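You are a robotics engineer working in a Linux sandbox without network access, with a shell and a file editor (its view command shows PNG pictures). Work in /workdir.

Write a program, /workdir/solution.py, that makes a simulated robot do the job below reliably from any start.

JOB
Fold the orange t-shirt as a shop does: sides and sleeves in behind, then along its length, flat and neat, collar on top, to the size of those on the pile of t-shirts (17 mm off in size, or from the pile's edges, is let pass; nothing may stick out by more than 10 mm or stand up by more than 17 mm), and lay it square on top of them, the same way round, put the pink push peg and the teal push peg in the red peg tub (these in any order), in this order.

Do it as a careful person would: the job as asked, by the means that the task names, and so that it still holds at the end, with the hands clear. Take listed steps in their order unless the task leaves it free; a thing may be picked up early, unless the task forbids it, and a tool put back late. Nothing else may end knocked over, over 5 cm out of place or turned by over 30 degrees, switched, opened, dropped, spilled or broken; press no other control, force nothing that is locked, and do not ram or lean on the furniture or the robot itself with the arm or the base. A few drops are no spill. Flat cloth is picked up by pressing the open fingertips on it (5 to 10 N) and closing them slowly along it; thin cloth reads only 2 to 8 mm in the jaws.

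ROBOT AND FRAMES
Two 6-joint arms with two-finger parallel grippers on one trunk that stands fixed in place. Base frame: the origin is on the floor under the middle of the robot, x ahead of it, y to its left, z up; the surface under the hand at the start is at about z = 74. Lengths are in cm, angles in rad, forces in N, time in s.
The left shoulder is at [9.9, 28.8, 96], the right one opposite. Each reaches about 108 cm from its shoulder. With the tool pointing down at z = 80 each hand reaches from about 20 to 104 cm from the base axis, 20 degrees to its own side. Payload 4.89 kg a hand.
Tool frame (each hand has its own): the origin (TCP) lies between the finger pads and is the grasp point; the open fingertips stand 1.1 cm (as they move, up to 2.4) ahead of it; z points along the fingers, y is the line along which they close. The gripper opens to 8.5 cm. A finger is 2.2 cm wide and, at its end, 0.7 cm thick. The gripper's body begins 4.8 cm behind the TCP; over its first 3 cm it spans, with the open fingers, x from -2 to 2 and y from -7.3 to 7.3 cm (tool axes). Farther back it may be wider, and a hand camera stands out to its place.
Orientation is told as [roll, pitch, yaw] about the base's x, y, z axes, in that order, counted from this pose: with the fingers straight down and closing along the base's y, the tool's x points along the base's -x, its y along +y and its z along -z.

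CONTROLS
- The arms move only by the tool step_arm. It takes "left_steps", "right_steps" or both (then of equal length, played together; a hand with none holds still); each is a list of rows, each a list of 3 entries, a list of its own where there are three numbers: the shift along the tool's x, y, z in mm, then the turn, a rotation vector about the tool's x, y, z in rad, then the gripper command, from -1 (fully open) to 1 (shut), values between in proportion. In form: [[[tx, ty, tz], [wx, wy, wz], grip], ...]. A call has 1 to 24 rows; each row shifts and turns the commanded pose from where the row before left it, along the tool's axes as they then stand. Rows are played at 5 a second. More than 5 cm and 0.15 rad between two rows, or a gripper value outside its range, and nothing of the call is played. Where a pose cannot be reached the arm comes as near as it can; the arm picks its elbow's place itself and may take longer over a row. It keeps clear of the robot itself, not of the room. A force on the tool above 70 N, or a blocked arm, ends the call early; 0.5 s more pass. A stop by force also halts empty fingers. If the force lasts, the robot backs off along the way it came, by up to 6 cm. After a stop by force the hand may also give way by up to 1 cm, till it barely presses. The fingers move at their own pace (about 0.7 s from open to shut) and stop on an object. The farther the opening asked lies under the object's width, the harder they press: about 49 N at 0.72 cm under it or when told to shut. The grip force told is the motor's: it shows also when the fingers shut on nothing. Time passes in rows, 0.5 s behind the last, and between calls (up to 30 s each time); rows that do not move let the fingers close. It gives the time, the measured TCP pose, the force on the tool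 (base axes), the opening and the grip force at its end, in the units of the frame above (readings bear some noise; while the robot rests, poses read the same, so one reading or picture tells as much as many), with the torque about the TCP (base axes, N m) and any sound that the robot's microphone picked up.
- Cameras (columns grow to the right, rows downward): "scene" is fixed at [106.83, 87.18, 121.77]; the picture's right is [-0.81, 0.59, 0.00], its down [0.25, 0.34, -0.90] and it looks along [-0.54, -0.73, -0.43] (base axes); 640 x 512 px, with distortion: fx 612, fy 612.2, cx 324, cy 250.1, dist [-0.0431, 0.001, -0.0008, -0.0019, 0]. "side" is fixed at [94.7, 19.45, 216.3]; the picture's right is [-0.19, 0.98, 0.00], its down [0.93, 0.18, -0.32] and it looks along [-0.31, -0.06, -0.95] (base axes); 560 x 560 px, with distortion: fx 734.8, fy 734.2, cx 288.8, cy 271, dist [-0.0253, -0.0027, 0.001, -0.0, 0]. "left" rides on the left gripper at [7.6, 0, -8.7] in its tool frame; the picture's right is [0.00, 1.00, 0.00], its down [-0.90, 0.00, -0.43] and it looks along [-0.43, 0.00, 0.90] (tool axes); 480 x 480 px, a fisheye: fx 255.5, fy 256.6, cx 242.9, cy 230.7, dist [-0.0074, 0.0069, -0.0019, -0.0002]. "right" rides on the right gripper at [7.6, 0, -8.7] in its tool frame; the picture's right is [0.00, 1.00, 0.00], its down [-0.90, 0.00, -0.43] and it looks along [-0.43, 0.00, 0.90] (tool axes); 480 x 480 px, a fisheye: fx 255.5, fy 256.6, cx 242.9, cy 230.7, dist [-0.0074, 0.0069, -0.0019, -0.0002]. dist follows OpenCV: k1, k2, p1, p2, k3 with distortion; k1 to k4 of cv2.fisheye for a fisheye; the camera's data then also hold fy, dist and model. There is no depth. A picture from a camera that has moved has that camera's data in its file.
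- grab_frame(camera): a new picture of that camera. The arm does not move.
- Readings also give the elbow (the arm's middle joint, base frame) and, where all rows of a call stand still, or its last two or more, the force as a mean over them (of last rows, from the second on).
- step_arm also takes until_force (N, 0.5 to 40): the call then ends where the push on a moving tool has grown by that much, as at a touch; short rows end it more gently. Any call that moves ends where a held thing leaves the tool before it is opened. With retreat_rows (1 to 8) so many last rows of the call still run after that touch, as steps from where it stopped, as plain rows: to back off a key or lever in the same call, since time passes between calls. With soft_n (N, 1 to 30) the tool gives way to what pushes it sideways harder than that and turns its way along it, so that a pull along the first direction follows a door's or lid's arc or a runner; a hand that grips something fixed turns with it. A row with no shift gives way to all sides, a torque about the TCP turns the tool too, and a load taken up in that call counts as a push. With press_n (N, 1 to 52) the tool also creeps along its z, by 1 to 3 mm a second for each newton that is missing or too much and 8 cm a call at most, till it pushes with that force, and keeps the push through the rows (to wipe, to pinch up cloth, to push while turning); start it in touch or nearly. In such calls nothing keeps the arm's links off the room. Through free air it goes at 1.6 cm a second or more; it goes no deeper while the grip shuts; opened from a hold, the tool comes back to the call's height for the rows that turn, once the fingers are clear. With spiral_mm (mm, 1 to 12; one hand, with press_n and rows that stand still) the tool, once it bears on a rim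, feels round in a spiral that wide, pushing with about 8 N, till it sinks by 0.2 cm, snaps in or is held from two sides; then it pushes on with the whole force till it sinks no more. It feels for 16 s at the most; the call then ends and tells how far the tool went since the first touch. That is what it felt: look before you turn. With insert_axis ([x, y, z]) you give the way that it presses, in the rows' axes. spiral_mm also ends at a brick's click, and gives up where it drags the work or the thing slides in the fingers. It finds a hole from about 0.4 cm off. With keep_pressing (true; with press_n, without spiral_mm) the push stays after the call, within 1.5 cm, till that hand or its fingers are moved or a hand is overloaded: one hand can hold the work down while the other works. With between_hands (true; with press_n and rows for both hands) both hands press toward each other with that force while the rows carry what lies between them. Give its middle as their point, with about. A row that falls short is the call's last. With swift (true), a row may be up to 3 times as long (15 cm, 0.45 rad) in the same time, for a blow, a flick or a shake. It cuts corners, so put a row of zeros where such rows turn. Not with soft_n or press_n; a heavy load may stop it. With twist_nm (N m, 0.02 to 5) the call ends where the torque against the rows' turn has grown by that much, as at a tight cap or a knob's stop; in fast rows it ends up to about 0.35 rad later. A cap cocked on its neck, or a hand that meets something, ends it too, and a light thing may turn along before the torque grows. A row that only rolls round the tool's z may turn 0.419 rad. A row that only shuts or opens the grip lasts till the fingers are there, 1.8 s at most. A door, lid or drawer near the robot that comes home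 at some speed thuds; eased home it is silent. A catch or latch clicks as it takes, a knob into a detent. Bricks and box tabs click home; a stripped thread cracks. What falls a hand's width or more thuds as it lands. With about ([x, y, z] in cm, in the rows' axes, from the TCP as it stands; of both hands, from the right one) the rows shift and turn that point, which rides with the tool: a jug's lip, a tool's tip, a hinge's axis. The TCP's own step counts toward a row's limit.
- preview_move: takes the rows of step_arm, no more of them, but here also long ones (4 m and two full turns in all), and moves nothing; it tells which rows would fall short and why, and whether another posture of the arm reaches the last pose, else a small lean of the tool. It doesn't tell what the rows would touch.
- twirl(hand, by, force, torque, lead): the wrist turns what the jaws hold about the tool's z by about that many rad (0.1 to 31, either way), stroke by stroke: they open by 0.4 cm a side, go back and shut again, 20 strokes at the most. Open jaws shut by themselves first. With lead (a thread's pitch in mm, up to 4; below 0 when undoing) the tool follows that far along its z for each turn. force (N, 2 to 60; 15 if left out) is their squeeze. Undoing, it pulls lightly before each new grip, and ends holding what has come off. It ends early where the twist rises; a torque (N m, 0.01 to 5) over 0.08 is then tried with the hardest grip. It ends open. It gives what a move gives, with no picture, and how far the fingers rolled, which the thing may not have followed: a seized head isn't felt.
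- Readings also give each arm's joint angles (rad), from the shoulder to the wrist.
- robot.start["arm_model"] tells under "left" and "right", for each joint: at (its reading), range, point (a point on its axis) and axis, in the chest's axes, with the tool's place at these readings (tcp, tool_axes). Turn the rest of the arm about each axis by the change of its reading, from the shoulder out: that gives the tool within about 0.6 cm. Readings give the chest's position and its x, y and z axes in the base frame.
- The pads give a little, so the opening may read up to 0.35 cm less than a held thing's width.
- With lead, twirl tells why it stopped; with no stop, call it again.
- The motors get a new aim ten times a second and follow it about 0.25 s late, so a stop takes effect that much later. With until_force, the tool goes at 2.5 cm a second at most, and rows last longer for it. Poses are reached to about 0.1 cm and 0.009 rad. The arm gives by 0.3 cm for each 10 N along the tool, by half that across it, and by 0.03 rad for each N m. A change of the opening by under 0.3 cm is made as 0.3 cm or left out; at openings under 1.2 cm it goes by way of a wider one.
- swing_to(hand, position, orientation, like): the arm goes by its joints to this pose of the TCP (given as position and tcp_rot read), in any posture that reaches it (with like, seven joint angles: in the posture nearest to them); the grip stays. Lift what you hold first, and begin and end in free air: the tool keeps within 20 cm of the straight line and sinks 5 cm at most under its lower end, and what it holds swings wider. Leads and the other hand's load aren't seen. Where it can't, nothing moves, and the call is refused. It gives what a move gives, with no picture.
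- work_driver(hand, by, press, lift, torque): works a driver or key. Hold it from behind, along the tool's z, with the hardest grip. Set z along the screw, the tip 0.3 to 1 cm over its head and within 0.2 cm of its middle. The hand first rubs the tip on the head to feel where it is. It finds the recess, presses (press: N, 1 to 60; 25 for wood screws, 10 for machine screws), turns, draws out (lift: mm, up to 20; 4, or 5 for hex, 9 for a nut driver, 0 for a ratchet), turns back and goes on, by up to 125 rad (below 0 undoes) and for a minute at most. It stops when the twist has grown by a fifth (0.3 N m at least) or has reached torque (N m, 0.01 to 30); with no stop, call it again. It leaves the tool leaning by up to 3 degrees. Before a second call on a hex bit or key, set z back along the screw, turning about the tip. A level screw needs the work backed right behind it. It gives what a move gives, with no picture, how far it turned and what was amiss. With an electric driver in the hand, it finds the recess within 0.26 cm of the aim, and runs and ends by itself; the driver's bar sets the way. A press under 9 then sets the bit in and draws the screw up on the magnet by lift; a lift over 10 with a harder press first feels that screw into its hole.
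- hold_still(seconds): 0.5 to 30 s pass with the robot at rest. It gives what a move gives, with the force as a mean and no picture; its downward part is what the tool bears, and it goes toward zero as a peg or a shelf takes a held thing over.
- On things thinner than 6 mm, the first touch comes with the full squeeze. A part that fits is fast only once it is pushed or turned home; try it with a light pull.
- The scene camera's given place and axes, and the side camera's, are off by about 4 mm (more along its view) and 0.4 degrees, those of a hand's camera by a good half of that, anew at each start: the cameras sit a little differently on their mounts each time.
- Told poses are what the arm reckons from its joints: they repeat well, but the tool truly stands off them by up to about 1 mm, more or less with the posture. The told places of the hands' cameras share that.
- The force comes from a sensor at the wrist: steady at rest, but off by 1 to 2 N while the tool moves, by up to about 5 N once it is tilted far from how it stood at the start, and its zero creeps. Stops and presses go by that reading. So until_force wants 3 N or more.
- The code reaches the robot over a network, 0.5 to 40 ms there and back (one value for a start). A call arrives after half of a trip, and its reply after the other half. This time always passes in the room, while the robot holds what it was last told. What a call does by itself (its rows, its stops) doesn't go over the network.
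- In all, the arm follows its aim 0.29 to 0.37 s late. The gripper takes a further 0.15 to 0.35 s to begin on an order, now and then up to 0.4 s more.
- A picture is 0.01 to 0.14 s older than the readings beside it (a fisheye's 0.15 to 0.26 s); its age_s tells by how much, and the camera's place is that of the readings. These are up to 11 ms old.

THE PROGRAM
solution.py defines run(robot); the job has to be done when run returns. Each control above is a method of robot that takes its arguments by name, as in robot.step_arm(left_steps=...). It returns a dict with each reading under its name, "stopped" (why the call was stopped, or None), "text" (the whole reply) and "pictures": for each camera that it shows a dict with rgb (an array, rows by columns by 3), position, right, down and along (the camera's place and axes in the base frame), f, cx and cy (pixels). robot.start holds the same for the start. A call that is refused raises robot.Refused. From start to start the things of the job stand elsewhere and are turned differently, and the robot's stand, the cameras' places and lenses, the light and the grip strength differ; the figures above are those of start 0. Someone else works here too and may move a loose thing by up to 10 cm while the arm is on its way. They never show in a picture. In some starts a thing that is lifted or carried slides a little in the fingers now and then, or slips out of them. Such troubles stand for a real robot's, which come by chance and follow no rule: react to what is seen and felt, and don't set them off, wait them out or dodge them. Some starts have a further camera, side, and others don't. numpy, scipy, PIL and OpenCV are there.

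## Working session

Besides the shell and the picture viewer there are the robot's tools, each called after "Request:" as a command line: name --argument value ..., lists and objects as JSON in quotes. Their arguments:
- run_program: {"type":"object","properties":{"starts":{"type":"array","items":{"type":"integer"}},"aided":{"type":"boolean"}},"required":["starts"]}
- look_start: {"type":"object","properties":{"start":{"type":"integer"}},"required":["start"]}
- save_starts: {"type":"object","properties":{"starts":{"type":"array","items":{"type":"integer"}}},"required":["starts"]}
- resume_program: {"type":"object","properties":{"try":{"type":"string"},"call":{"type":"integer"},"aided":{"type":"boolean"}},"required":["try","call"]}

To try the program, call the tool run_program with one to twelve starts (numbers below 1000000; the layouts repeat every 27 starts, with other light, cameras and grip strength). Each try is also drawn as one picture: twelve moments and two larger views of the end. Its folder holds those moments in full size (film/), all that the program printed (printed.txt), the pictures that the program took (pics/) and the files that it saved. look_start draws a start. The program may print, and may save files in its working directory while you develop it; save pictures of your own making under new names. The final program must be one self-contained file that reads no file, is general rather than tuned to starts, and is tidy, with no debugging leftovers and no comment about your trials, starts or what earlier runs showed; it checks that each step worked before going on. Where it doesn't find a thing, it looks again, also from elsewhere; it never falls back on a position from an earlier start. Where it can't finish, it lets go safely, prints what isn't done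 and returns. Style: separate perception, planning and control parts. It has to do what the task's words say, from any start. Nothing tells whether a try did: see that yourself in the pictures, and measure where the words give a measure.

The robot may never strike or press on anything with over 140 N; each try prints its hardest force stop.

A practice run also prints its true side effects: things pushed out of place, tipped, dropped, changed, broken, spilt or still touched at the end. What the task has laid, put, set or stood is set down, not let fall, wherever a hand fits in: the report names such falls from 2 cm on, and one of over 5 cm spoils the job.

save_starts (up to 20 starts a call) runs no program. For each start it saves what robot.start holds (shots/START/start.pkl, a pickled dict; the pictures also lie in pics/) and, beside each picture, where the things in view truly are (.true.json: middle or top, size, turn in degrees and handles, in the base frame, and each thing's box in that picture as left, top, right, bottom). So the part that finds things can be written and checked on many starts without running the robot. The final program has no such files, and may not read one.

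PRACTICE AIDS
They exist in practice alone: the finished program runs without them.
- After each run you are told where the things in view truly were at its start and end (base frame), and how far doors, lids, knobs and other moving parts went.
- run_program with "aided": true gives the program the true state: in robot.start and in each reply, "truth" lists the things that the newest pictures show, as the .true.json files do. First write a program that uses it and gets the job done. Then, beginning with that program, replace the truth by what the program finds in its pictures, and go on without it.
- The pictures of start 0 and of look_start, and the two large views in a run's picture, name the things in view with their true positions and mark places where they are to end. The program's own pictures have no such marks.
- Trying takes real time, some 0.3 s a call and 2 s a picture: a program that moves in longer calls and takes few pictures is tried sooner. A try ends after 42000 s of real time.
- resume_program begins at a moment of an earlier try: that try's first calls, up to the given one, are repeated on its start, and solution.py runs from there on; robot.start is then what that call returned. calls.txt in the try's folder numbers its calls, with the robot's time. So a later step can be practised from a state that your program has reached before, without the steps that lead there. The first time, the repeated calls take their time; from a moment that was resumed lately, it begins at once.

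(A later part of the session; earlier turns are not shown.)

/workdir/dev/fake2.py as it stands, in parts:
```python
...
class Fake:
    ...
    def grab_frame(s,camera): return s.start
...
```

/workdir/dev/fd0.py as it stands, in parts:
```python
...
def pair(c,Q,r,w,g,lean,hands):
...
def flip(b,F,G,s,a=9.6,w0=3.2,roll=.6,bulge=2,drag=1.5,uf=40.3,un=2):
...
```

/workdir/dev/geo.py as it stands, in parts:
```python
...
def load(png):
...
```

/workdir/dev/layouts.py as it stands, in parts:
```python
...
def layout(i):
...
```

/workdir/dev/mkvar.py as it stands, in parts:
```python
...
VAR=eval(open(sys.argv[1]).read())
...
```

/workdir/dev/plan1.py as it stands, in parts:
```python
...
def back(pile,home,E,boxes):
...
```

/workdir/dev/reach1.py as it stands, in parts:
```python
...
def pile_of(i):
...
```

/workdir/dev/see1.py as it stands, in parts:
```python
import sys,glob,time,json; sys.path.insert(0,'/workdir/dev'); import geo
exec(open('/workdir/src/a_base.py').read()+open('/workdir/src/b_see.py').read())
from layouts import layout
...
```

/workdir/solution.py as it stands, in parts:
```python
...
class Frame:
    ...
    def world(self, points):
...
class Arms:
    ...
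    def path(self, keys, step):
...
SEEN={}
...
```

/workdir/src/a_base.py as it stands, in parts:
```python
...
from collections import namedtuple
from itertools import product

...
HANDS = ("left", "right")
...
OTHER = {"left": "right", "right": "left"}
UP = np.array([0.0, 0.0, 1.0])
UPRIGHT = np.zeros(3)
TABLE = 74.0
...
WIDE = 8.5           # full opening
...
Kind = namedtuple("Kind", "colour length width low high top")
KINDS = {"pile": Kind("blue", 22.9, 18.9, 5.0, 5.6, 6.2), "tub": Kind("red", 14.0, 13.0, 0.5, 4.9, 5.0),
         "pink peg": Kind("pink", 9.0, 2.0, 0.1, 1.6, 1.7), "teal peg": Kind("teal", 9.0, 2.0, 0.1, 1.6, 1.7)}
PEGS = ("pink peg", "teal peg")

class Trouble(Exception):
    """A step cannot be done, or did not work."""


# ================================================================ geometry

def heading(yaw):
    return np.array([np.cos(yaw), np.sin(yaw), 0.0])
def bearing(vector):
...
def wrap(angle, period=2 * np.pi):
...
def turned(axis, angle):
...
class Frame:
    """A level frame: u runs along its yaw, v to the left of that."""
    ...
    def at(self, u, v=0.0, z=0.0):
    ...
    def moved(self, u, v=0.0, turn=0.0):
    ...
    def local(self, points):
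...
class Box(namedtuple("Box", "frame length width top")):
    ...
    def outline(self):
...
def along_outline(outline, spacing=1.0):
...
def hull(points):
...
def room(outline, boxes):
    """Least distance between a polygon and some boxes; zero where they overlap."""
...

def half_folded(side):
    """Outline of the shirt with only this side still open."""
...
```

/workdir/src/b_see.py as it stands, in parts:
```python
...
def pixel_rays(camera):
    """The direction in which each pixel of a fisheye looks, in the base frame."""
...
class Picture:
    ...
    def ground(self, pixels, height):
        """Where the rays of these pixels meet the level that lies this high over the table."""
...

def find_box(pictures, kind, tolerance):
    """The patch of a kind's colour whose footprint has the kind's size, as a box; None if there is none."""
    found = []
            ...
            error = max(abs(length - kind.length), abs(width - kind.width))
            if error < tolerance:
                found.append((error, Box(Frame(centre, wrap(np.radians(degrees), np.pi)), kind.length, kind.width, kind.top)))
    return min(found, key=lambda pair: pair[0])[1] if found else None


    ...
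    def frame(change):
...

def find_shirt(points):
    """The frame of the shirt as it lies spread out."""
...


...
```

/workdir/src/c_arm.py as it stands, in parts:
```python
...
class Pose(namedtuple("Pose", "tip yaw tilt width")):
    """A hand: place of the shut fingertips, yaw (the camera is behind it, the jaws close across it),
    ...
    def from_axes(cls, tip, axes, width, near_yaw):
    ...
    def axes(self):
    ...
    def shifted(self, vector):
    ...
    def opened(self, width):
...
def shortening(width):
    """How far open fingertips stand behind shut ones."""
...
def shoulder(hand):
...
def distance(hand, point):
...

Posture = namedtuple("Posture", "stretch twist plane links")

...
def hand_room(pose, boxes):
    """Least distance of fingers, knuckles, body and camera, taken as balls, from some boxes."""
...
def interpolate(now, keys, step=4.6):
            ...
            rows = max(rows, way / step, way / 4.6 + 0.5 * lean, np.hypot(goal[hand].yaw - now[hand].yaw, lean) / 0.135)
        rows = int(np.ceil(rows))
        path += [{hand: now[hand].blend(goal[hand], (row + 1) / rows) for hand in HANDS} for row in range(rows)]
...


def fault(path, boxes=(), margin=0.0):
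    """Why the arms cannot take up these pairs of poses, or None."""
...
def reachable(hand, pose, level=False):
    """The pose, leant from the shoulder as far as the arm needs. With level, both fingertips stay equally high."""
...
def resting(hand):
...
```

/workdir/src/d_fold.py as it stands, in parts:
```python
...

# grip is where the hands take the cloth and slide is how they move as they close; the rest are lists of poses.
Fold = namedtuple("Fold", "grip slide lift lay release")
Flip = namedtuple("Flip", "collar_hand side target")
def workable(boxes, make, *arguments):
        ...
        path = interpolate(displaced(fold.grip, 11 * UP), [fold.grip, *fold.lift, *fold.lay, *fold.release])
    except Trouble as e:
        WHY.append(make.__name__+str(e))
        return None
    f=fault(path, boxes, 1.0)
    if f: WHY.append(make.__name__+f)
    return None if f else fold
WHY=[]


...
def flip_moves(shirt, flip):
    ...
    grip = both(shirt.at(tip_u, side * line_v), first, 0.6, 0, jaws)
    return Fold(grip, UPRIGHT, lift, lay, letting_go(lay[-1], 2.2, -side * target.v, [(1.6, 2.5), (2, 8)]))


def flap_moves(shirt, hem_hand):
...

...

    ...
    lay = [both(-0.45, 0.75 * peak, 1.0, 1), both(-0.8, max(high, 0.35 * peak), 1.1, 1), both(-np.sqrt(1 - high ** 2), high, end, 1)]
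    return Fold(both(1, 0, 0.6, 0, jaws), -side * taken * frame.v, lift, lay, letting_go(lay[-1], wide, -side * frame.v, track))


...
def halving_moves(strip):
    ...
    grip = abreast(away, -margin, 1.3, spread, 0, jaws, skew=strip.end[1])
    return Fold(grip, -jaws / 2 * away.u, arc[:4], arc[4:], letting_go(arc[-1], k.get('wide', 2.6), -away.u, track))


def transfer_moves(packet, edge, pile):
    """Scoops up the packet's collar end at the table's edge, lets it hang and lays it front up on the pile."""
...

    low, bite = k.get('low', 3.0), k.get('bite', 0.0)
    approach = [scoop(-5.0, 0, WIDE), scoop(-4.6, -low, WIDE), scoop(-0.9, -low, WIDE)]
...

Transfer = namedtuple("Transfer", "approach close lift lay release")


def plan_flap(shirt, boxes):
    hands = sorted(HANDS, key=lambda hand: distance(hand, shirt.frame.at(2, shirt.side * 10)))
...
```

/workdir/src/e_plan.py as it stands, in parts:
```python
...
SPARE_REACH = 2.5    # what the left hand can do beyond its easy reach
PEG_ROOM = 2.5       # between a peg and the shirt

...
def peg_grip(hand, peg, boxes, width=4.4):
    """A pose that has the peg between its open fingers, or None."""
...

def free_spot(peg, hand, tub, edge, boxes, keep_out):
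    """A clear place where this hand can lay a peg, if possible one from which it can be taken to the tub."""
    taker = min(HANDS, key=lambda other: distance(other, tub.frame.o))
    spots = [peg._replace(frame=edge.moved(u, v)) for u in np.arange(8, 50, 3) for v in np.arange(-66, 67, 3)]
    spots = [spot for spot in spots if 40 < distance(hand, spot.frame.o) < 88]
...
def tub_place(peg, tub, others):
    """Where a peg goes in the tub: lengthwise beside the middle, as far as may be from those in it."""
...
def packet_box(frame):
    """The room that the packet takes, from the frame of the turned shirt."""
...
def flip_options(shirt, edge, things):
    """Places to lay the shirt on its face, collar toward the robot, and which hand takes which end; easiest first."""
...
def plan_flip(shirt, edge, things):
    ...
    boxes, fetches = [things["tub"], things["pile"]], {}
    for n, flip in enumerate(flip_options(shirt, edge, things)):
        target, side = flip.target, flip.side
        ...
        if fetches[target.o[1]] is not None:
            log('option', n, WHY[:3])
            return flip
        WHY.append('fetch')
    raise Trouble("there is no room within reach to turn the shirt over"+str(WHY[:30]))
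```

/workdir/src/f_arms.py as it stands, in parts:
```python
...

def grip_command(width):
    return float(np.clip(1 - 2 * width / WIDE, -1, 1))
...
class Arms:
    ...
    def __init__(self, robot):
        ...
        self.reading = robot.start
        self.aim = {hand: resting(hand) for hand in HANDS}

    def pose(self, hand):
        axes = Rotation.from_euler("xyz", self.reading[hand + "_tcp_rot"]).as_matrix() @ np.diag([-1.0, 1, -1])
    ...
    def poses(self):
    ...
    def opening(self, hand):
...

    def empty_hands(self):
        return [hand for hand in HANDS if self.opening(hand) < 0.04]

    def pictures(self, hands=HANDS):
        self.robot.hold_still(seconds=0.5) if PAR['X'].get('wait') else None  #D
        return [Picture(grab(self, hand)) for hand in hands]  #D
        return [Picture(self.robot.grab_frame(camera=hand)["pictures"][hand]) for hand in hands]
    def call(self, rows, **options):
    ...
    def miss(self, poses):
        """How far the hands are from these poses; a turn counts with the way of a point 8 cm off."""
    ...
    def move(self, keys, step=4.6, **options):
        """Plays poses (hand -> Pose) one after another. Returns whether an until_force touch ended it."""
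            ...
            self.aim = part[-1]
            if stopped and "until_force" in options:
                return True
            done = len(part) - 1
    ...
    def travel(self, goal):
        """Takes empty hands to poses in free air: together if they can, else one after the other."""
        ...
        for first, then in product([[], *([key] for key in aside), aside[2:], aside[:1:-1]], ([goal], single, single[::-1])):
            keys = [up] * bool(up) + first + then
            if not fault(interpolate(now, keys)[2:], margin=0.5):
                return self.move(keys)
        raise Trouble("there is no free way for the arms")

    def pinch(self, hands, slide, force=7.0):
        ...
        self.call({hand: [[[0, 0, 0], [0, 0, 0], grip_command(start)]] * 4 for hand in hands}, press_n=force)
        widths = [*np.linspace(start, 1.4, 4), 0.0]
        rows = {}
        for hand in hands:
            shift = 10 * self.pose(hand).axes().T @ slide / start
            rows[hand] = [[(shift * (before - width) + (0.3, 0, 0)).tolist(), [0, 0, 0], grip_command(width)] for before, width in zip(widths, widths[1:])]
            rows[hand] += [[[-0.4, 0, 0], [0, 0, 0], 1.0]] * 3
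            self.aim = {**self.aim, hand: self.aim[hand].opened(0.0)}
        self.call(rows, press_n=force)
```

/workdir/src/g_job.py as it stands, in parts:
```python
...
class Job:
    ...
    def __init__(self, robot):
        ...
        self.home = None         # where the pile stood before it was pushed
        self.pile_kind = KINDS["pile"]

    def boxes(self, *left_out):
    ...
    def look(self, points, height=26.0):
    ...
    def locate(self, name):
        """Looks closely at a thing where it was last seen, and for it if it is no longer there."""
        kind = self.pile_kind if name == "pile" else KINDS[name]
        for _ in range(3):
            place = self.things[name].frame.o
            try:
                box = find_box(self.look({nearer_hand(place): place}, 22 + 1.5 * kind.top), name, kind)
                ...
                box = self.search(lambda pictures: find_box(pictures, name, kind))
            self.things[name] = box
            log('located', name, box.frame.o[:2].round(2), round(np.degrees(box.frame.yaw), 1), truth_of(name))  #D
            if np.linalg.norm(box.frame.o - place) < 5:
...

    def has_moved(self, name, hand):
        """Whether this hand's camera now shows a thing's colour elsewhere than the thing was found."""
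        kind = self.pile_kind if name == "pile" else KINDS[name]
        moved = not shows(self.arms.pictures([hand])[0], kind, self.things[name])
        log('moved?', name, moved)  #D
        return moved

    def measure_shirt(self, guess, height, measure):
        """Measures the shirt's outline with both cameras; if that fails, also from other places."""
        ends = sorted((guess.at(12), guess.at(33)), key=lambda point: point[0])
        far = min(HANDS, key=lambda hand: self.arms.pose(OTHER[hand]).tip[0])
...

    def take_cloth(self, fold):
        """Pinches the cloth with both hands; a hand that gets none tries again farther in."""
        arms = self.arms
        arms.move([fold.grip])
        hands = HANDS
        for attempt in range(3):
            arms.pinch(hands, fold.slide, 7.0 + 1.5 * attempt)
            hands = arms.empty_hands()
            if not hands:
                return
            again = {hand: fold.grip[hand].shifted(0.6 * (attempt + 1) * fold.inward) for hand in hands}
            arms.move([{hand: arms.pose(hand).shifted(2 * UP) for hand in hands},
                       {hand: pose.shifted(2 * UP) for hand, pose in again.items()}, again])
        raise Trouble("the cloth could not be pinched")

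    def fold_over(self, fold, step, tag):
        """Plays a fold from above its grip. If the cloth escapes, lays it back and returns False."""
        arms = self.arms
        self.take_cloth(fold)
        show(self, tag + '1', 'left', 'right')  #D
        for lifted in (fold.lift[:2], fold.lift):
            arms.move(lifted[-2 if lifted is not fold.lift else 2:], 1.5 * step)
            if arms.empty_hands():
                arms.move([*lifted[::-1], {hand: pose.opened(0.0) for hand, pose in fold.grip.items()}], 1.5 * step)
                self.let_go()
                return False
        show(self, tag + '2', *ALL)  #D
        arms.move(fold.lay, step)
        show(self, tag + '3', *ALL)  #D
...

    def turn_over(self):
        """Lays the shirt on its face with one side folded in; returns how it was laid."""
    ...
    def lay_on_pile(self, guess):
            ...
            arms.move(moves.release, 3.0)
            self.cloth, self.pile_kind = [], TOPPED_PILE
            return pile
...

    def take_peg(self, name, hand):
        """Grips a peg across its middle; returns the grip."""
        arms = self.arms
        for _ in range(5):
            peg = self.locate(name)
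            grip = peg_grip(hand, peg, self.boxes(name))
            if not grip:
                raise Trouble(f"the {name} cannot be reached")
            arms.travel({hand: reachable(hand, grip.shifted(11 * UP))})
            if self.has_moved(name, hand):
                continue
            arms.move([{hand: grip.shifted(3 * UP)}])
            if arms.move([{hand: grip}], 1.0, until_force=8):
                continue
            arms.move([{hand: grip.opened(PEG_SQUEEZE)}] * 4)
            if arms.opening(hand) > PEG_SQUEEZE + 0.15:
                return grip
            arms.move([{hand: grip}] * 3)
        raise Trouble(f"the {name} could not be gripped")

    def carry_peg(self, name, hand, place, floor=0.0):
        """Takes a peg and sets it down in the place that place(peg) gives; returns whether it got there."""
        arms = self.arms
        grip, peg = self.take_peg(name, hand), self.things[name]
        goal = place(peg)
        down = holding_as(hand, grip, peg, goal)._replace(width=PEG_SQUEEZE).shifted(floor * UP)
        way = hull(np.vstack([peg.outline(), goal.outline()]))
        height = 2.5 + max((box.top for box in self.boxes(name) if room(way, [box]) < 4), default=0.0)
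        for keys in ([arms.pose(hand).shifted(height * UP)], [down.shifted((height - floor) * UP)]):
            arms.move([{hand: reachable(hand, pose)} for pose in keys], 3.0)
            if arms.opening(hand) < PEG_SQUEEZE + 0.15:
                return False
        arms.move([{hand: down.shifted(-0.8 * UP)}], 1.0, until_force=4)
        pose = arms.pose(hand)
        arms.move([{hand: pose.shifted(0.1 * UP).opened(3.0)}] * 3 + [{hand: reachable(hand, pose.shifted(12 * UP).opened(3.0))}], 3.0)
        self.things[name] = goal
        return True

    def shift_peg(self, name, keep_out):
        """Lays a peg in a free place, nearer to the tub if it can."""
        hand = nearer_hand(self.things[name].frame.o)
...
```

```bash
cd /workdir && python3 - <<'EOF'
def sub(path,*pairs):
    s=open(path).read()
    for a,b in zip(pairs[::2],pairs[1::2]):
        assert s.count(a)==1,(path,a,s.count(a)); s=s.replace(a,b)
    open(path,'w').write(s)
sub('src/a_base.py','''PEGS = (''','''TOPPED_PILE = Kind("orange", 22.5, 18.7, 6.6, 8.0, 9.0)
PEGS = (''','''    """A step cannot be done, or did not work."""
''','''    """A step cannot be done, or did not work."""


class Lost(Trouble):
    """A hand no longer holds its load."""
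''','''def half_folded(side):''','''def displacement(box, other):
    """How far a box is from another; a turn counts with the way of a point 12 cm from its middle."""
    return np.linalg.norm(box.frame.o - other.frame.o) + 12 * abs(wrap(box.frame.yaw - other.frame.yaw, np.pi))


def half_folded(side):''')
sub('src/b_see.py','''def find_box(pictures, kind, tolerance):
    """The patch of a kind's colour whose footprint has the kind's size, as a box; None if there is none."""''',
'''def find_box(pictures, name, kind):
    """The patch of a kind's colour whose footprint has the kind's size, as a box."""''',
'if error < tolerance:','if error < 1.2 + 0.08 * kind.length:',
'''    return min(found, key=lambda pair: pair[0])[1] if found else None
''','''    if not found:
        raise Trouble(f"the {name} is not seen")
    return min(found, key=lambda pair: pair[0])[1]


def shows(picture, kind, box):
    """Whether a kind's colour is seen within a box, and hardly at all around it."""
    mask = cv2.morphologyEx(picture.mask(kind.colour).astype(np.uint8), cv2.MORPH_OPEN, np.ones((3, 3), np.uint8)) > 0
    off = np.min([box.distance(picture.ground(mask, z)) for z in (kind.low, kind.high)], axis=0)
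    return np.sum(off < 0.9) > max(60, 0.9 * np.sum(off < 11))
''','''def find_shirt(points):''','''def follows(points, outline):
    """Whether most of the points lie on an outline."""
    return np.sum(cKDTree(along_outline(outline, 0.2)).query(points)[0] > 1.5) <= 0.3 * len(points)


def find_shirt(points):''')
sub('src/c_arm.py','''Posture = namedtuple''','''def nearer_hand(point):
    return min(HANDS, key=lambda hand: distance(hand, point))


Posture = namedtuple''',"rows = int(np.ceil(rows))","rows = int(np.ceil(rows - 0.01))")
sub('src/d_fold.py','''# grip is where the hands take the cloth and slide is how they move as they close; the rest are lists of poses.
Fold = namedtuple("Fold", "grip slide lift lay release")''','''# The hands take the cloth at grip and move by slide along inward as they close; the rest are lists of poses.
Fold = namedtuple("Fold", "grip inward slide lift lay release")
Transfer = namedtuple("Transfer", "approach close lift lay release")''',
'''

Transfer = namedtuple("Transfer", "approach close lift lay release")
''','','Fold(grip, UPRIGHT, lift','Fold(grip, -side * shirt.v, 0.0, lift','-side * taken * frame.v, lift','-side * frame.v, taken, lift',
'-jaws / 2 * away.u, arc','-away.u, jaws / 2, arc','def transfer_moves(packet, edge, pile):','def transfer_moves(packet, edge, pile, deeper=0.0):',"k.get('bite', 0.0)","k.get('bite', 0.0) + deeper",
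'''    except Trouble as e:
        WHY.append(make.__name__+str(e))
        return None
    f=fault(path, boxes, 1.0)
    if f: WHY.append(make.__name__+f)
    return None if f else fold
WHY=[]
''','''    except Trouble as e:  #D
        WHY.append(make.__name__+str(e)); return None  #D
    except Trouble:
        return None
    WHY.append(make.__name__+str(fault(path, boxes, 1.0)))  #D
    return None if fault(path, boxes, 1.0) else fold
WHY=[]  #D
''')
sub('src/e_plan.py','''    taker = min(HANDS, key=lambda other: distance(other, tub.frame.o))
''','''    taker = nearer_hand(tub.frame.o)
''','''def free_spot(''','''def holding_at(hand, grip, peg, goal):
    """The pose that holds the peg at the goal as the grip holds it where it lies."""
    plane = bearing(goal.frame.o - shoulder(hand))
    turn = plane + wrap(grip.yaw + goal.frame.yaw - peg.frame.yaw - plane, np.pi) - grip.yaw
    spin = turned(UP, turn)
    return Pose(goal.frame.o + spin @ (grip.tip - peg.frame.o), grip.yaw + turn, spin @ grip.tilt, PEG_SQUEEZE)


def free_spot(''','''PEG_ROOM = 2.5 ''','''PEG_SQUEEZE = 1.45   # opening asked for on a peg
PEG_ROOM = 2.5 ''',"            log('option', n, WHY[:3])\n","","for n, flip in enumerate(flip_options(shirt, edge, things)):","for flip in flip_options(shirt, edge, things):",
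"        WHY.append('fetch')\n","        WHY.append('fetch')  #D\n",'over"+str(WHY[:30]))','over")')
sub('src/f_arms.py','''        self.aim = {hand: resting(hand) for hand in HANDS}
''','''        self.aim = {hand: resting(hand) for hand in HANDS}
        self.loads = {}          # hand -> the opening under which its load is gone
''','''    def empty_hands(self):
        return [hand for hand in HANDS if self.opening(hand) < 0.04]
''','''    def empty_hands(self):
        return [hand for hand, least in self.loads.items() if self.opening(hand) < least]
''',"        self.robot.hold_still(seconds=0.5) if PAR['X'].get('wait') else None  #D\n","",
'''            if stopped and "until_force" in options:
''','''            if self.empty_hands():
                self.loads = {}
                raise Lost("something slipped out of a hand")
            if stopped and "until_force" in options:
''','''        widths = [*np.linspace(start, 1.4, 4), 0.0]
        rows = {}
        for hand in hands:
            shift = 10 * self.pose(hand).axes().T @ slide / start
            rows[hand] = [[(shift * (before - width) + (0.3, 0, 0)).tolist(), [0, 0, 0], grip_command(width)] for before, width in zip(widths, widths[1:])]
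            rows[hand] += [[[-0.4, 0, 0], [0, 0, 0], 1.0]] * 3
            self.aim = {**self.aim, hand: self.aim[hand].opened(0.0)}
        self.call(rows, press_n=force)
''','''        widths = [*np.arange(start, 1.3, -0.31), 0.0, 0.0, 0.0]
        rows = {}
        for hand in hands:
            shift = 10 * self.pose(hand).axes().T @ slide / start
            rows[hand] = [[(shift * (before - width) + (0.6 * (-1) ** index, 0, 0)).tolist(), [0, 0, 0], grip_command(width)]
                          for index, (before, width) in enumerate(zip(widths, widths[1:]))]
            self.aim = {**self.aim, hand: self.aim[hand].opened(0.0)}
        self.call(rows, press_n=force)

    def lift(self, keys, step):
        """Carries cloth through poses with both hands. If it escapes, goes back to where it began and returns False."""
        keys = [self.poses(), *keys]
        self.loads = dict.fromkeys(HANDS, CLOTH)
        try:
            self.move(keys[1:2], step)
            self.move(keys[2:], step)
        except Lost:
            self.move(keys[min(range(len(keys)), key=lambda index: self.miss(keys[index]))::-1], step)
            return False
        self.loads = {}
        return True

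    def let_go(self, hands=HANDS):
        """Opens the jaws where they are and lifts the hands off."""
        self.loads = {}
        self.move([{hand: self.pose(hand).shifted(0.1 * UP).opened(max(self.aim[hand].width, 3.0)) for hand in hands}] * 3)
        self.travel({})

    def set_down(self):
        """Lowers whatever the hands hold until it touches, and lets go of it."""
        self.loads = {}
        shut = {hand: pose for hand, pose in self.poses().items() if pose.width < 2}
        if shut:
            sink = min(pose.tip[2] for pose in shut.values()) - TABLE - 0.3
            self.move([{hand: pose.shifted(-sink * UP) for hand, pose in shut.items()}], 2.0, until_force=5)
        self.let_go()
''','''def grip_command(width):''','''CLOTH = 0.04         # the least that shut jaws read with cloth between them


def grip_command(width):''','''            keys = [up] * bool(up) + first + then
''','''            keys = [key for key in (up, *first, *then) if key]
''')
s=open('src/g_job.py').read()
a=s.index('    def take_cloth'); b=s.index('    def turn_over')
s=s[:a]+'''    def take_cloth(self, fold):
        """Pinches the cloth with both hands; a hand that gets none tries again farther in."""
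        arms, hands = self.arms, HANDS
        arms.move([fold.grip])
        for attempt in (1, 2, 3):
            arms.pinch(hands, fold.slide * fold.inward, 5.5 + 1.5 * attempt)
            hands = [hand for hand in hands if arms.opening(hand) < CLOTH]
            if not hands:
                return
            again = {hand: fold.grip[hand].shifted(0.6 * attempt * fold.inward) for hand in hands}
            arms.move([{hand: arms.pose(hand).shifted(2 * UP) for hand in hands},
                       {hand: pose.shifted(2 * UP) for hand, pose in again.items()}, again])
        raise Trouble("the cloth could not be pinched")

    def fold_over(self, fold, step, tag):
        """Plays a fold from above its grip; returns False if the cloth escaped and was laid back."""
        self.take_cloth(fold)
        show(self, tag + '1', 'left', 'right')  #D
        if not self.arms.lift(fold.lift, 1.5 * step):
            self.arms.let_go()
            return False
        show(self, tag + '2', *ALL)  #D
        self.arms.move(fold.lay, step)
        show(self, tag + '3', *ALL)  #D
        self.arms.move(fold.release, 3.0)
        return True

'''+s[b:]
a=s.index('    def has_moved'); b=s.index('    def measure_shirt')
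s=s[:a]+'''    def has_moved(self, name, hand):
        """Whether this hand's camera misses a thing where it was found, unless it has been found there twice."""
        box, doubted = self.things[name], self.doubted.get(name)
        if shows(self.arms.pictures([hand])[0], self.kinds[name], box) or (doubted and displacement(box, doubted) < 1.5):
            return False
        log('moved', name)  #D
        self.doubted[name] = box
        return True

'''+s[b:]
s=s.replace('''        self.pile_kind = KINDS["pile"]
''','''        self.kinds = dict(KINDS)
        self.doubted = {}        # where things were last missed
''').replace('''kind = self.pile_kind if name == "pile" else KINDS[name]
        for _ in range(3):
            place = self.things[name].frame.o
''','''kind = self.kinds[name]
        for _ in range(3):
            last = self.things[name].frame
            place = last.o
''').replace('''            self.things[name] = box
            log('located\'''','''            if name == "pile":
                box = box._replace(frame=Frame(box.frame.o, last.yaw + wrap(box.frame.yaw - last.yaw, np.pi / 2)))
            self.things[name] = box
            log('located\'''').replace('self.cloth, self.pile_kind = [], TOPPED_PILE','self.cloth, self.kinds["pile"] = [], TOPPED_PILE')
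s=s.replace('''            if arms.empty_hands():
                arms.move([*moves.close[2::-1], *moves.approach[::-1]], 1.5)
                continue
            arms.move(moves.lift, 3.2)
''','''            if min(map(arms.opening, HANDS)) < CLOTH or not arms.lift(moves.lift, 3.2):
                arms.move([*moves.close[2::-1], *moves.approach[::-1]], 1.5)
                continue
''')
a=s.index('    def take_peg'); 
s=s[:a]+'''    def take_peg(self, name, hand):
        """Grips a peg across its middle; returns the grip."""
        arms = self.arms
        arms.travel({OTHER[hand]: resting(OTHER[hand])})
        for _ in range(5):
            grip = peg_grip(hand, self.things[name], self.boxes(name))
            if not grip:
                return None
            arms.travel({hand: reachable(hand, grip.shifted(11 * UP))})
            if not (self.has_moved(name, hand) or arms.move([{hand: grip.shifted(3 * UP)}, {hand: grip}], until_force=8)):
                arms.move([{hand: grip.opened(PEG_SQUEEZE)}] * 4)
                if arms.opening(hand) > PEG_SQUEEZE + 0.15:
                    arms.loads[hand] = PEG_SQUEEZE + 0.15
                    return grip
                arms.let_go([hand])
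            self.locate(name)
        raise Trouble(f"the {name} could not be gripped")

    def carry(self, name, hand, pose):
        """Takes a held peg to above a pose, no higher than it must."""
        now = self.arms.pose(hand)
        way = hull([point[:2] + 5 * heading(yaw)[:2] for point in (now.tip, pose.tip) for yaw in np.arange(8) * np.pi / 4])
        level = TABLE + 2.6 + max((box.top for box in self.boxes(name) if room(way, [box]) < 4), default=0.0)
        self.arms.move([{hand: reachable(hand, end.shifted((level - end.tip[2]) * UP))} for end in (now, pose)], 3.0)

    def move_peg(self, name, hand, goal, in_tub=False):
        """Sets a peg down at the goal, or back where it was if the tub is no longer there."""
        arms = self.arms
        grip, peg = self.take_peg(name, hand), self.things[name]
        if not grip:
            return
        down = holding_at(hand, grip, peg, goal)
        try:
            self.carry(name, hand, down)
            if (in_tub and self.has_moved("tub", hand)) or not self.lower(hand, down):
                goal, down = peg, grip.opened(PEG_SQUEEZE)
                self.carry(name, hand, down)
                self.lower(hand, down)
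            self.things[name] = goal
        except Lost:
            self.things[name] = peg._replace(frame=Frame(arms.pose(hand).tip, peg.frame.yaw))
        arms.let_go([hand])

    def lower(self, hand, pose):
        """Lowers a held peg until it touches; returns whether that was about as low as the pose."""
        self.arms.move([{hand: reachable(hand, pose.shifted(-0.8 * UP))}], 1.5, until_force=4)
        return self.arms.pose(hand).tip[2] < pose.tip[2] + 2.8

    def shift_peg(self, name, keep_out):
        """Lays a peg in a free place, from where it can be taken to the tub if there is such a place."""
        peg = self.locate(name)
        hand = nearer_hand(peg.frame.o)
        self.move_peg(name, hand, free_spot(peg, hand, self.things["tub"], self.edge, self.boxes(name), keep_out))
        self.locate(name)

    def clear(self, area, margin):
        """Takes the pegs out of an area."""
        for name in PEGS:
            for attempt in range(4):
                if room(area, [self.things[name]]) >= margin:
                    break
                if attempt == 3:
                    raise Trouble(f"the {name} is in the way")
                self.shift_peg(name, [area, *self.cloth])

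    def put_in_tub(self, name):
        for _ in range(7):
            tub = self.locate("tub")
            hand = nearer_hand(tub.frame.o)
            if shows(self.arms.pictures([hand])[0], KINDS[name], tub):
                return
            peg = self.locate(name)
            if peg_grip(hand, peg, self.boxes(name)):
                self.move_peg(name, hand, tub_place(peg, tub, self.boxes(name, "tub")), in_tub=True)
            else:
                self.shift_peg(name, [])
        raise Trouble(f"the {name} does not get into the tub")

    # ------------------------------------------------------------ the whole

    def do_shirt(self):
        crease = self.halve(self.turn_in(self.turn_over()))
        self.fetch_pile(packet_box(crease.moved(-21)))
        pile = self.lay_on_pile(crease)
        inspect(self, pile)  #D
        self.return_pile()

    def withdraw(self):
        self.arms.travel({hand: resting(hand) for hand in HANDS})


def attempt(step):
    """Runs a step; returns what went wrong, or None."""
    try:
        step()
    except Trouble as trouble:
        log('TROUBLE', trouble); import traceback; log(traceback.format_exc())  #D
        return str(trouble)
    return None


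def run(robot):
    job = Job(robot)
    setup(job)  #D
    steps = [("folding the shirt onto the pile", job.do_shirt)]
    steps += [(f"putting the {name} in the tub", partial(job.put_in_tub, name)) for name in PEGS]
    steps = dev_steps(job, steps)  #D
    for index, (_, step) in enumerate(steps):
        problem = attempt(step)
        if problem:
            print(f"Stopped because {problem}. Not done: {'; '.join(title for title, _ in steps[index:])}.")
            attempt(job.arms.set_down)
            attempt(job.return_pile)
            break
    problem = attempt(job.withdraw)
    if problem:
        print(f"The hands are not back at rest: {problem}.")
'''
open('src/g_job.py','w').write(s)
sub('src/a_base.py','from itertools import product','from functools import partial\nfrom itertools import product')
EOF
cat > src/x_dev.py <<'EOF'

import json,time,collections
T0=time.time(); FAKE=False; PAR=collections.defaultdict(dict); ALL=('left','right','scene','side'); SEEN={}; COUNT=collections.Counter()
np.set_printoptions(precision=2,suppress=True)
def log(*a):
    with open('log.txt','a') as f: print(*a,file=f)
def say(s):
    l=s.reading
    log('t=%.1f'%l['clock'],l['stopped'] or '',*['| %s %s %s F%s w%.2f g%.0f'%(h[0],l[h+'_position'],l[h+'_tcp_rot'],l[h+'_force'],l[h+'_grip_width'],l[h+'_finger_force']) for h in('left','right')])
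def note(r):
    tr=r.get('truth') or []
    for t in (tr['things'] if isinstance(tr,dict) else tr):
        if 'centre' in t: SEEN[t['name']]=t
    return tr
LAST={}
def grab(arms,c):
    r=arms.robot.grab_frame(camera=c); LAST[c]=(r['pictures'][c],note(r)); return r['pictures'][c]
def keep(job,tag,c):
    p,tr=LAST[c]; F=job.aim_frame
    if not FAKE: cv2.imwrite(f'x_{tag}_{c}.png',p['rgb'][...,::-1]); json.dump({**{k:(x.tolist() if hasattr(x,'tolist') else x) for k,x in p.items() if k!='rgb'},'truth':tr,'frame':[*F.o,F.yaw]},open(f'x_{tag}_{c}.json','w'))
def state(job,tag):
    F=job.aim_frame; t=SEEN.get('orange t-shirt'); L=lambda q:[*np.round(F.local(q),1).tolist(),round(float(q[2]-F.o[2]),1)]
    if t and not FAKE: log('#',tag,'T%d'%(time.time()-T0),'own',[L(q) for q in t['own_corners']],'cor',[L(q) for q in t['corners']],'neck',L(t['neck']),'mid',L(t['centre']),'top %.1f'%(t['top_z']-F.o[2]),t['lies_open'])
def show(job,tag,*cams):
    if FAKE: return
    for c in cams:
        if c in job.arms.robot.start['pictures']: grab(job.arms,c); keep(job,tag,c)
    state(job,tag)
NAMES={'pile':'folded blue t-shirt','tub':'red peg tub','pink peg':'pink push peg','teal peg':'teal push peg'}
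def truth_of(name):
    t=SEEN.get(NAMES[name]); return t and (t['centre'],t['yaw']+90*(name=='pile'))
def planned(job,shirt,flip):
    job.aim_frame=flip.target; log('plan',flip.collar_hand,flip.side,flip.target.o,'edge',job.edge.o[0].round(2),round(job.edge.yaw,3),'shirt',shirt.o,round(shirt.yaw,3))
def measured(job,tag,m,edge=None):
    F=job.aim_frame; log('measured',tag,F.local(m.frame.o),'%.1f'%np.degrees(wrap(m.frame.yaw-F.yaw)),*(('hem %.1f'%m.hem,'cuff',m.frame.local(m.cuff.o),'%.0f'%np.degrees(wrap(m.cuff.yaw-m.frame.yaw))) if tag=='A4' else ('w',m.width([0,10,20,40]),'skew %.2f'%m.end(7))),edge and ('edge',edge.at(0,m.frame.o[1])[0].round(2),round(edge.yaw,3)))
    for c in HANDS: keep(job,tag,c)
    show(job,tag,'scene','side')
def inspect(job,pile):
    job.aim_frame=F=Frame(pile.frame.o,pile.frame.yaw,80.2); job.arms.travel({'left':resting('left')})
    job.look({'right':F.o},32); show(job,'T4','right','scene','side'); log('pile',truth_of('pile'),F.o,np.degrees(F.yaw))
    if PAR['X'].get('sides',1):
        for tag,p in (('T5',Pose(F.at(0,14,8),F.yaw-np.pi/2,-.55*F.v,WIDE)),('T6',Pose(F.at(-15,0,8),F.yaw,.55*F.u,WIDE))):
            job.arms.travel({'right':reachable('right',p)}); show(job,tag,'right')
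def setup(job):
    r=job.arms.robot; note(r.start); job.aim_frame=Frame((0,0),0); key=tuple(r.start['left_position'][:2])
    if key in KEY: PAR.update(VAR[KEY.index(key)][1])
    log(dict(PAR))
def dev_steps(job,steps):
    return DEV(job,steps) if 'DEV' in globals() else steps
EOF
cat > dev/build.sh <<'EOF'
#!/bin/bash
# build.sh [variants file] [extra source]
cd /workdir; { cat src/[a-g]_*.py src/x_dev.py; if [ -n "$1" ]; then python3 dev/mkvar.py $1; else echo 'VAR=[];KEY=[]'; fi; [ -n "$2" ] && cat $2; } > solution.py; python3 -m py_compile solution.py && wc -l solution.py
EOF
chmod +x dev/build.sh; dev/build.sh; cat dev/geo.py; python3 -c "
import pickle; s=pickle.load(open('shots/5/start.pkl','rb')); print({k:(v if k!='rgb' else v.shape) for k,v in s['pictures']['left'].items()}, s.keys())"
```

```text
1339 solution.py
import numpy as np, cv2, pickle, json
def project(cam, P):
    P=np.asarray(P,float); d=P-np.asarray(cam['position'])
    x=d@np.asarray(cam['right']); y=d@np.asarray(cam['down']); z=d@np.asarray(cam['along'])
    k=np.asarray(cam.get('dist',[0]*5),float)
    if cam.get('model')=='fisheye':
        r=np.hypot(x,y)+1e-9; th=np.arctan2(r,z); t2=th*th
        td=th*(1+t2*(k[0]+t2*(k[1]+t2*(k[2]+t2*k[3]))))
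        u=x/r*td; v=y/r*td; ok=th<1.15
    else:
        zz=np.maximum(z,1e-3); a=x/zz; b=y/zz; r2=a*a+b*b
        g=1+r2*(k[0]+r2*(k[1]+r2*k[4]))
        u=a*g+2*k[2]*a*b+k[3]*(r2+2*a*a); v=b*g+k[2]*(r2+2*b*b)+2*k[3]*a*b; ok=(z>1)&(r2<1)
    return cam['f']*u+cam['cx'], cam.get('fy',cam['f'])*v+cam['cy'], ok
def topview(cam, c, yaw, half, z, res=0.1):
    hx,hy=(half,half) if np.isscalar(half) else half
    a=np.arange(hx,-hx,-res); b=np.arange(hy,-hy,-res)
    A,B=np.meshgrid(a,b,indexing='ij')
    P=np.stack([c[0]+A*np.cos(yaw)-B*np.sin(yaw), c[1]+A*np.sin(yaw)+B*np.cos(yaw), np.full_like(A,z)],-1)
    u,v,ok=project(cam,P); u[~ok]=-9
    return cv2.remap(np.ascontiguousarray(cam['rgb']),u.astype('f4'),v.astype('f4'),cv2.INTER_CUBIC)
def load(png):
    cam=json.load(open(png[:-4]+'.json')); cam['rgb']=cv2.imread(png)[...,::-1].copy(); return cam
def grid(im,res=0.1,step=5):
    im=im.copy(); h,w=im.shape[:2]; s=step/res
    for i in np.arange(-20,21):
        y=int(round(h/2+i*s)); x=int(round(w/2+i*s))
        if 0<=y<h: im[y,::3]=(0,0,0) if i else (255,0,255)
        if 0<=x<w: im[::3,x]=(0,0,0) if i else (255,0,255)
    return im
{'position': array([ 42.45,  43.  , 110.3 ]), 'right': array([ 3.e-04,  1.e+00, -3.e-04]), 'down': array([ 9.036e-01, -1.000e-04,  4.285e-01]), 'along': array([ 4.285e-01, -5.000e-04, -9.036e-01]), 'f': 255.5, 'cx': 242.9, 'cy': 230.7, 'fy': 256.6, 'dist': array([-0.0074,  0.0069, -0.0019, -0.0002]), 'model': 'fisheye', 'age_s': 0.227, 'rgb': (480, 480, 3)} dict_keys(['stopped', 'text', 'clock', 'left_position', 'left_tcp_rot', 'left_force', 'left_ft_torque', 'left_grip_width', 'left_finger_force', 'left_joint angles', 'left_elbow', 'right_position', 'right_tcp_rot', 'right_force', 'right_ft_torque', 'right_grip_width', 'right_finger_force',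 'right_joint angles', 'right_elbow', 'chest position', 'chest axes', 'pictures', 'arm_model'])
```

```bash
cd /workdir && python3 - <<'EOF'
s=open('src/f_arms.py').read()
s=s.replace('''                return self.move(keys)
''','''                return self.move(keys + keys[-1:]) if keys else False
''')
open('src/f_arms.py','w').write(s)
EOF
cat > dev/fake3.py <<'EOF'
"""toy stand-in: kinematics, flat-shaded pictures, pushed pile, pegs; fake3.py [-m] [layouts]"""
import sys,pickle,os,numpy as np,importlib.util,time,cv2
sys.path.insert(0,'/workdir/dev'); from layouts import layout; from reach1 import pile_of,EDGE
from scipy.spatial.transform import Rotation as Rot
sp=importlib.util.spec_from_file_location('sol','/workdir/solution.py'); m=importlib.util.module_from_spec(sp); sp.loader.exec_module(m)
m.FAKE=True; Frame,Box=m.Frame,m.Box; R0=np.diag([-1.,1,-1]); MOVE='-m' in sys.argv
COL={'pile':(50,90,200),'tub':(200,30,30),'pink peg':(230,130,190),'teal peg':(30,170,170),'shirt':(230,120,40)}
class Fake:
    class Refused(Exception): pass
    def __init__(s,i):
        s.start=pickle.load(open(f'/workdir/shots/{i}/start.pkl','rb')); L=layout(i%27); L.update(layout(i)); j=i%27; c,y,_=pile_of(j)
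        if j==14: c=[79.7,-42]
        s.T={'pile':Box(Frame(c,np.radians(y)),22.9,18.9,6.2)}; s.edge=EDGE[j]; s.rng=np.random.default_rng(i)
        for n in ('tub','pink peg','teal peg'):
            t=L.get(m.NAMES[n]) or {14:dict(centre=(80,45),yaw=-90),16:dict(centre=(80,45),yaw=-120)}[j]; k=m.KINDS[n]; s.T[n]=Box(Frame(t['centre'],np.radians(t['yaw'])),k.length,k.width,k.top)
        c=np.array(L['orange t-shirt']['own_corners']); s.cloth=Frame((c[0]+c[1])/2,m.bearing(c[0]-c[1])-np.pi/2).world(m.SHIRT); s.stage=0; s.shut=False
        s.cur=dict(s.start); s.t=0; s.P={h:[np.array(s.cur[h+'_position']),Rot.from_euler('xyz',s.cur[h+'_tcp_rot']).as_matrix()@R0,8.5] for h in m.HANDS}
        s.held={}; s.anchor={}; s.home=dict(s.T); s.bad=set(); s.n=0; s.pics=0; s.shuffle=s.rng.integers(3,75) if MOVE else -1; s.slip=MOVE; s.tcloth=0
        s.rays=m.pixel_rays({**s.start['pictures']['left'],'right':(1,0,0),'down':(0,1,0),'along':(0,0,1)})
    def pose(s,h):
        p,R,w=s.P[h]; return m.Pose.from_axes(p+2.4*R[:,2],R,w,0)
    def physics(s):
        Q={h:s.pose(h) for h in m.HANDS}; f=m.fault([Q],margin=-.3)
        if f: s.bad.add(f[:18]+'@%d'%s.stage)
        shut=all(q.width<.1 for q in Q.values())
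        if s.shut and not shut:
            s.stage+=1; fl=s.flip; G=fl.target; R=lambda a,b:np.array([(a,9.3),(b,9.3),(b,-9.3),(a,-9.3)])
            s.cloth=[G.world(m.half_folded(fl.side)),G.world(R(0,43)),G.world(R(21.2,43)),None][min(s.stage,4)-1]
        s.shut=shut
        for h,q in Q.items():
            R=s.P[h][1]
            for n in m.PEGS:
                b=s.T[n]; l=b.frame.local(q.tip)
                if h not in s.held and q.width<1.9 and abs(l[0])<4 and abs(l[1])<1.2 and q.tip[2]<75.7 and not shut: s.held[h]=(n,R.T@(b.frame.o-q.tip),R.T@b.frame.u)
            if h in s.held:
                n,o,u=s.held[h]; o=q.tip+R@o; drop=s.slip and o[2]>76 and s.rng.random()<.05; s.T[n]=s.T[n]._replace(frame=Frame(o,m.bearing(R@u),o[2]))
                if q.width>2.1 or drop:
                    if o[2]>75.2: s.bad.add('slipped' if drop else 'fall %.1f'%(o[2]-74)); s.slip=False
                    del s.held[h]; s.T[n]=s.T[n]._replace(frame=Frame(o,m.bearing(R@u)))
            for n,b in s.T.items():
                inside=n=='tub' and b.distance(q.tip[None,:2])[0]==0
                if n!='pile' and not inside and m.hand_room(q,[b])<-.2 and not(n in m.PEGS and b.distance(q.tip[None,:2])[0]<.3): s.bad.add('hit '+n+'@%d'%s.stage)
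            for _ in range(8):
              for k in (1,-1):
                ahead=R[:,0]*np.sign(R[:2,0]@(s.T['pile'].frame.o-q.tip)[:2])
                p=q.tip-m.shortening(q.width)*R[:,2]+k*(q.width/2+.35)*R[:,1]+1.1*ahead; b=s.T['pile']; F=b.frame; l=F.local(p); pen=np.array([11.45,9.45])-abs(l)
                if p[2]>80 or pen.min()<-.05: s.anchor.pop((h,k),0); continue
                if p[2]>76.3: s.bad.add('pile high')
                a=pen.argmin()
                if (h,k) not in s.anchor: e=l.copy(); e[a]+=np.sign(l[a])*pen[a]; s.anchor[h,k]=e
                r=s.anchor[h,k]; rp=np.array([-r[1],r[0]])/9; f=np.linalg.solve(np.eye(2)+np.outer(rp,rp),l-r)
                if f[a]*r[a]>=0: s.anchor.pop((h,k)); continue
                f[1-a]=np.clip(f[1-a],-abs(f[a]),abs(f[a])); s.T['pile']=b._replace(frame=F.moved(*f,rp@f/9))
        for n in m.PEGS:
            if m.room(s.T['pile'].outline(),[s.T[n]])==0 and s.T[n].frame.o[2]<80: s.bad.add('pile hits '+n)
    def step_arm(s,until_force=None,press_n=None,**kw):
        n=len(kw.get('left_steps') or kw['right_steps']); assert 0<n<=24; stopped=None; s.n+=1
        if s.n==s.shuffle:
            k=s.rng.choice(['tub','pink peg','teal peg','pile']); b=s.T[k]
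            for _ in range(30):
                c=b._replace(frame=Frame(b.frame.o+s.rng.uniform(5,10)*m.heading(s.rng.uniform(0,7)),b.frame.yaw))
                if k not in [x[0] for x in s.held.values()] and m.room(c.outline(),[x for j,x in s.T.items() if j!=k])>2 and c.outline()[:,0].min()>s.edge+1 and (s.cloth is None or m.room(s.cloth,[c])>2): s.T[k]=s.home[k]=c; s.bad.add(f'(moved {k} @{s.stage})'); break
        for i in range(n):
            for h in m.HANDS:
                if h+'_steps' in kw: t,w,g=kw[h+'_steps'][i]; assert np.linalg.norm(t)<=50 and np.linalg.norm(w)<=.15 and abs(g)<=1,(t,w)
            sub=4 if min(s.P[h][0][2] for h in m.HANDS)<82 else 1; old={h:list(v) for h,v in s.P.items()}
            for j in range(1,sub+1):
                for h in m.HANDS:
                    if h+'_steps' in kw:
                        t,w,g=kw[h+'_steps'][i]; p,R,_=old[h]; s.P[h]=[p+R@t/10*j/sub,R@Rot.from_rotvec(np.array(w)*j/sub).as_matrix(),(1-g)*4.25]
                s.physics()
                if until_force and any(s.T[x[0]].frame.o[2]<74+.3*(s.T['tub'].distance(s.T[x[0]].frame.o[None,:2])[0]==0) for x in s.held.values()): stopped='touch'; break
            if stopped: break
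        s.t+=.5+.2*n; s.cur=dict(s.cur,clock=s.t,stopped=stopped,text='')
        for h,(p,R,w) in s.P.items():
            s.cur[h+'_position']=p.round(2).tolist(); s.cur[h+'_tcp_rot']=Rot.from_matrix(R@R0).as_euler('xyz').round(3).tolist(); s.cur[h+'_grip_width']=1.9 if h in s.held else .3 if s.shut else w
        return s.cur
    def grab_frame(s,camera):
        p,R,_=s.P[camera]; s.pics+=1; c=dict(s.start['pictures'][camera],position=p+R@(7.6,0,-8.7),right=R[:,1],down=R@(-.9036,0,-.4285),along=R@(-.4285,0,.9036))
        A=np.array([c['right'],c['down'],c['along']]); d=s.rays@A; sl=d[...,:2]/np.maximum(-d[...,2:],1e-3); g=lambda z:c['position'][:2]+sl*(c['position'][2]-74-z)
        im=np.zeros((480,480,3),'u1'); im[:]=(120,70,90); im[g(0)[...,0]>s.edge]=200
        def draw(P,z,col):
            q=(np.c_[m.along_outline(P,.7),np.full(len(m.along_outline(P,.7)),74+z)]-c['position'])@A.T; r=np.hypot(q[:,0],q[:,1]); th=np.arctan2(r,q[:,2]); th=th*np.polyval([*c['dist'][::-1],1],th**2)
            cv2.fillPoly(im,[np.int32((q[:,:2]/r[:,None]*th[:,None]*(c['f'],c['fy'])+(c['cx'],c['cy']))*16)],col,shift=4)
        if s.cloth is not None: draw(s.cloth,[.3,.4,.5,1.2][s.stage],COL['shirt'])
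        for n in ('pile','tub',*m.PEGS):
            b=s.T[n]
            for z in np.linspace(4.1*(n=='pile'),b.top,5): draw(b.outline(),z+b.frame.o[2]-74,COL[n])
        if s.cloth is None:
            for z in (6.3,7.2,8.2): draw(s.T['pile'].outline(),z,COL['shirt'])
        return {'pictures':{camera:dict(c,rgb=im)}}
os.makedirs('/tmp/fk',exist_ok=True); os.chdir('/tmp/fk'); open('log.txt','w')
for i in [int(a) for a in sys.argv[1:] if a[0]!='-'] or range(27):
    f=Fake(i); m.planned=lambda job,shirt,flip:setattr(f,'flip',flip); t0=time.time(); m.log('=====',i); m.PAR.clear(); m.run(f)
    print(i,'t%.0f calls %d pics %d'%(f.t,f.n,f.pics),'stage',f.stage,'pile %.1f'%m.displacement(f.T['pile'],f.home['pile']),'pegs',[np.round(f.T['tub'].frame.local(f.T[n].frame.o),1).tolist() for n in m.PEGS],sorted(f.bad),'%.0fs'%(time.time()-t0),flush=True)
EOF
dev/build.sh; timeout 500 python3 dev/fake3.py 5 0 2 8
```

```text
1339 solution.py
5 t164 calls 70 pics 28 stage 4 pile 0.0 pegs [[-0.0, -1.9], [0.1, 1.9]] [] 5s
0 t161 calls 73 pics 30 stage 4 pile 0.0 pegs [[0.1, -1.9], [-0.0, 1.9]] [] 5s
2 t228 calls 100 pics 43 stage 4 pile 0.7 pegs [[-0.0, -1.9], [0.0, 1.9]] [] 7s
8 t203 calls 90 pics 38 stage 4 pile 2.8 pegs [[-0.0, -1.9], [0.0, 1.9]] [] 6s
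```

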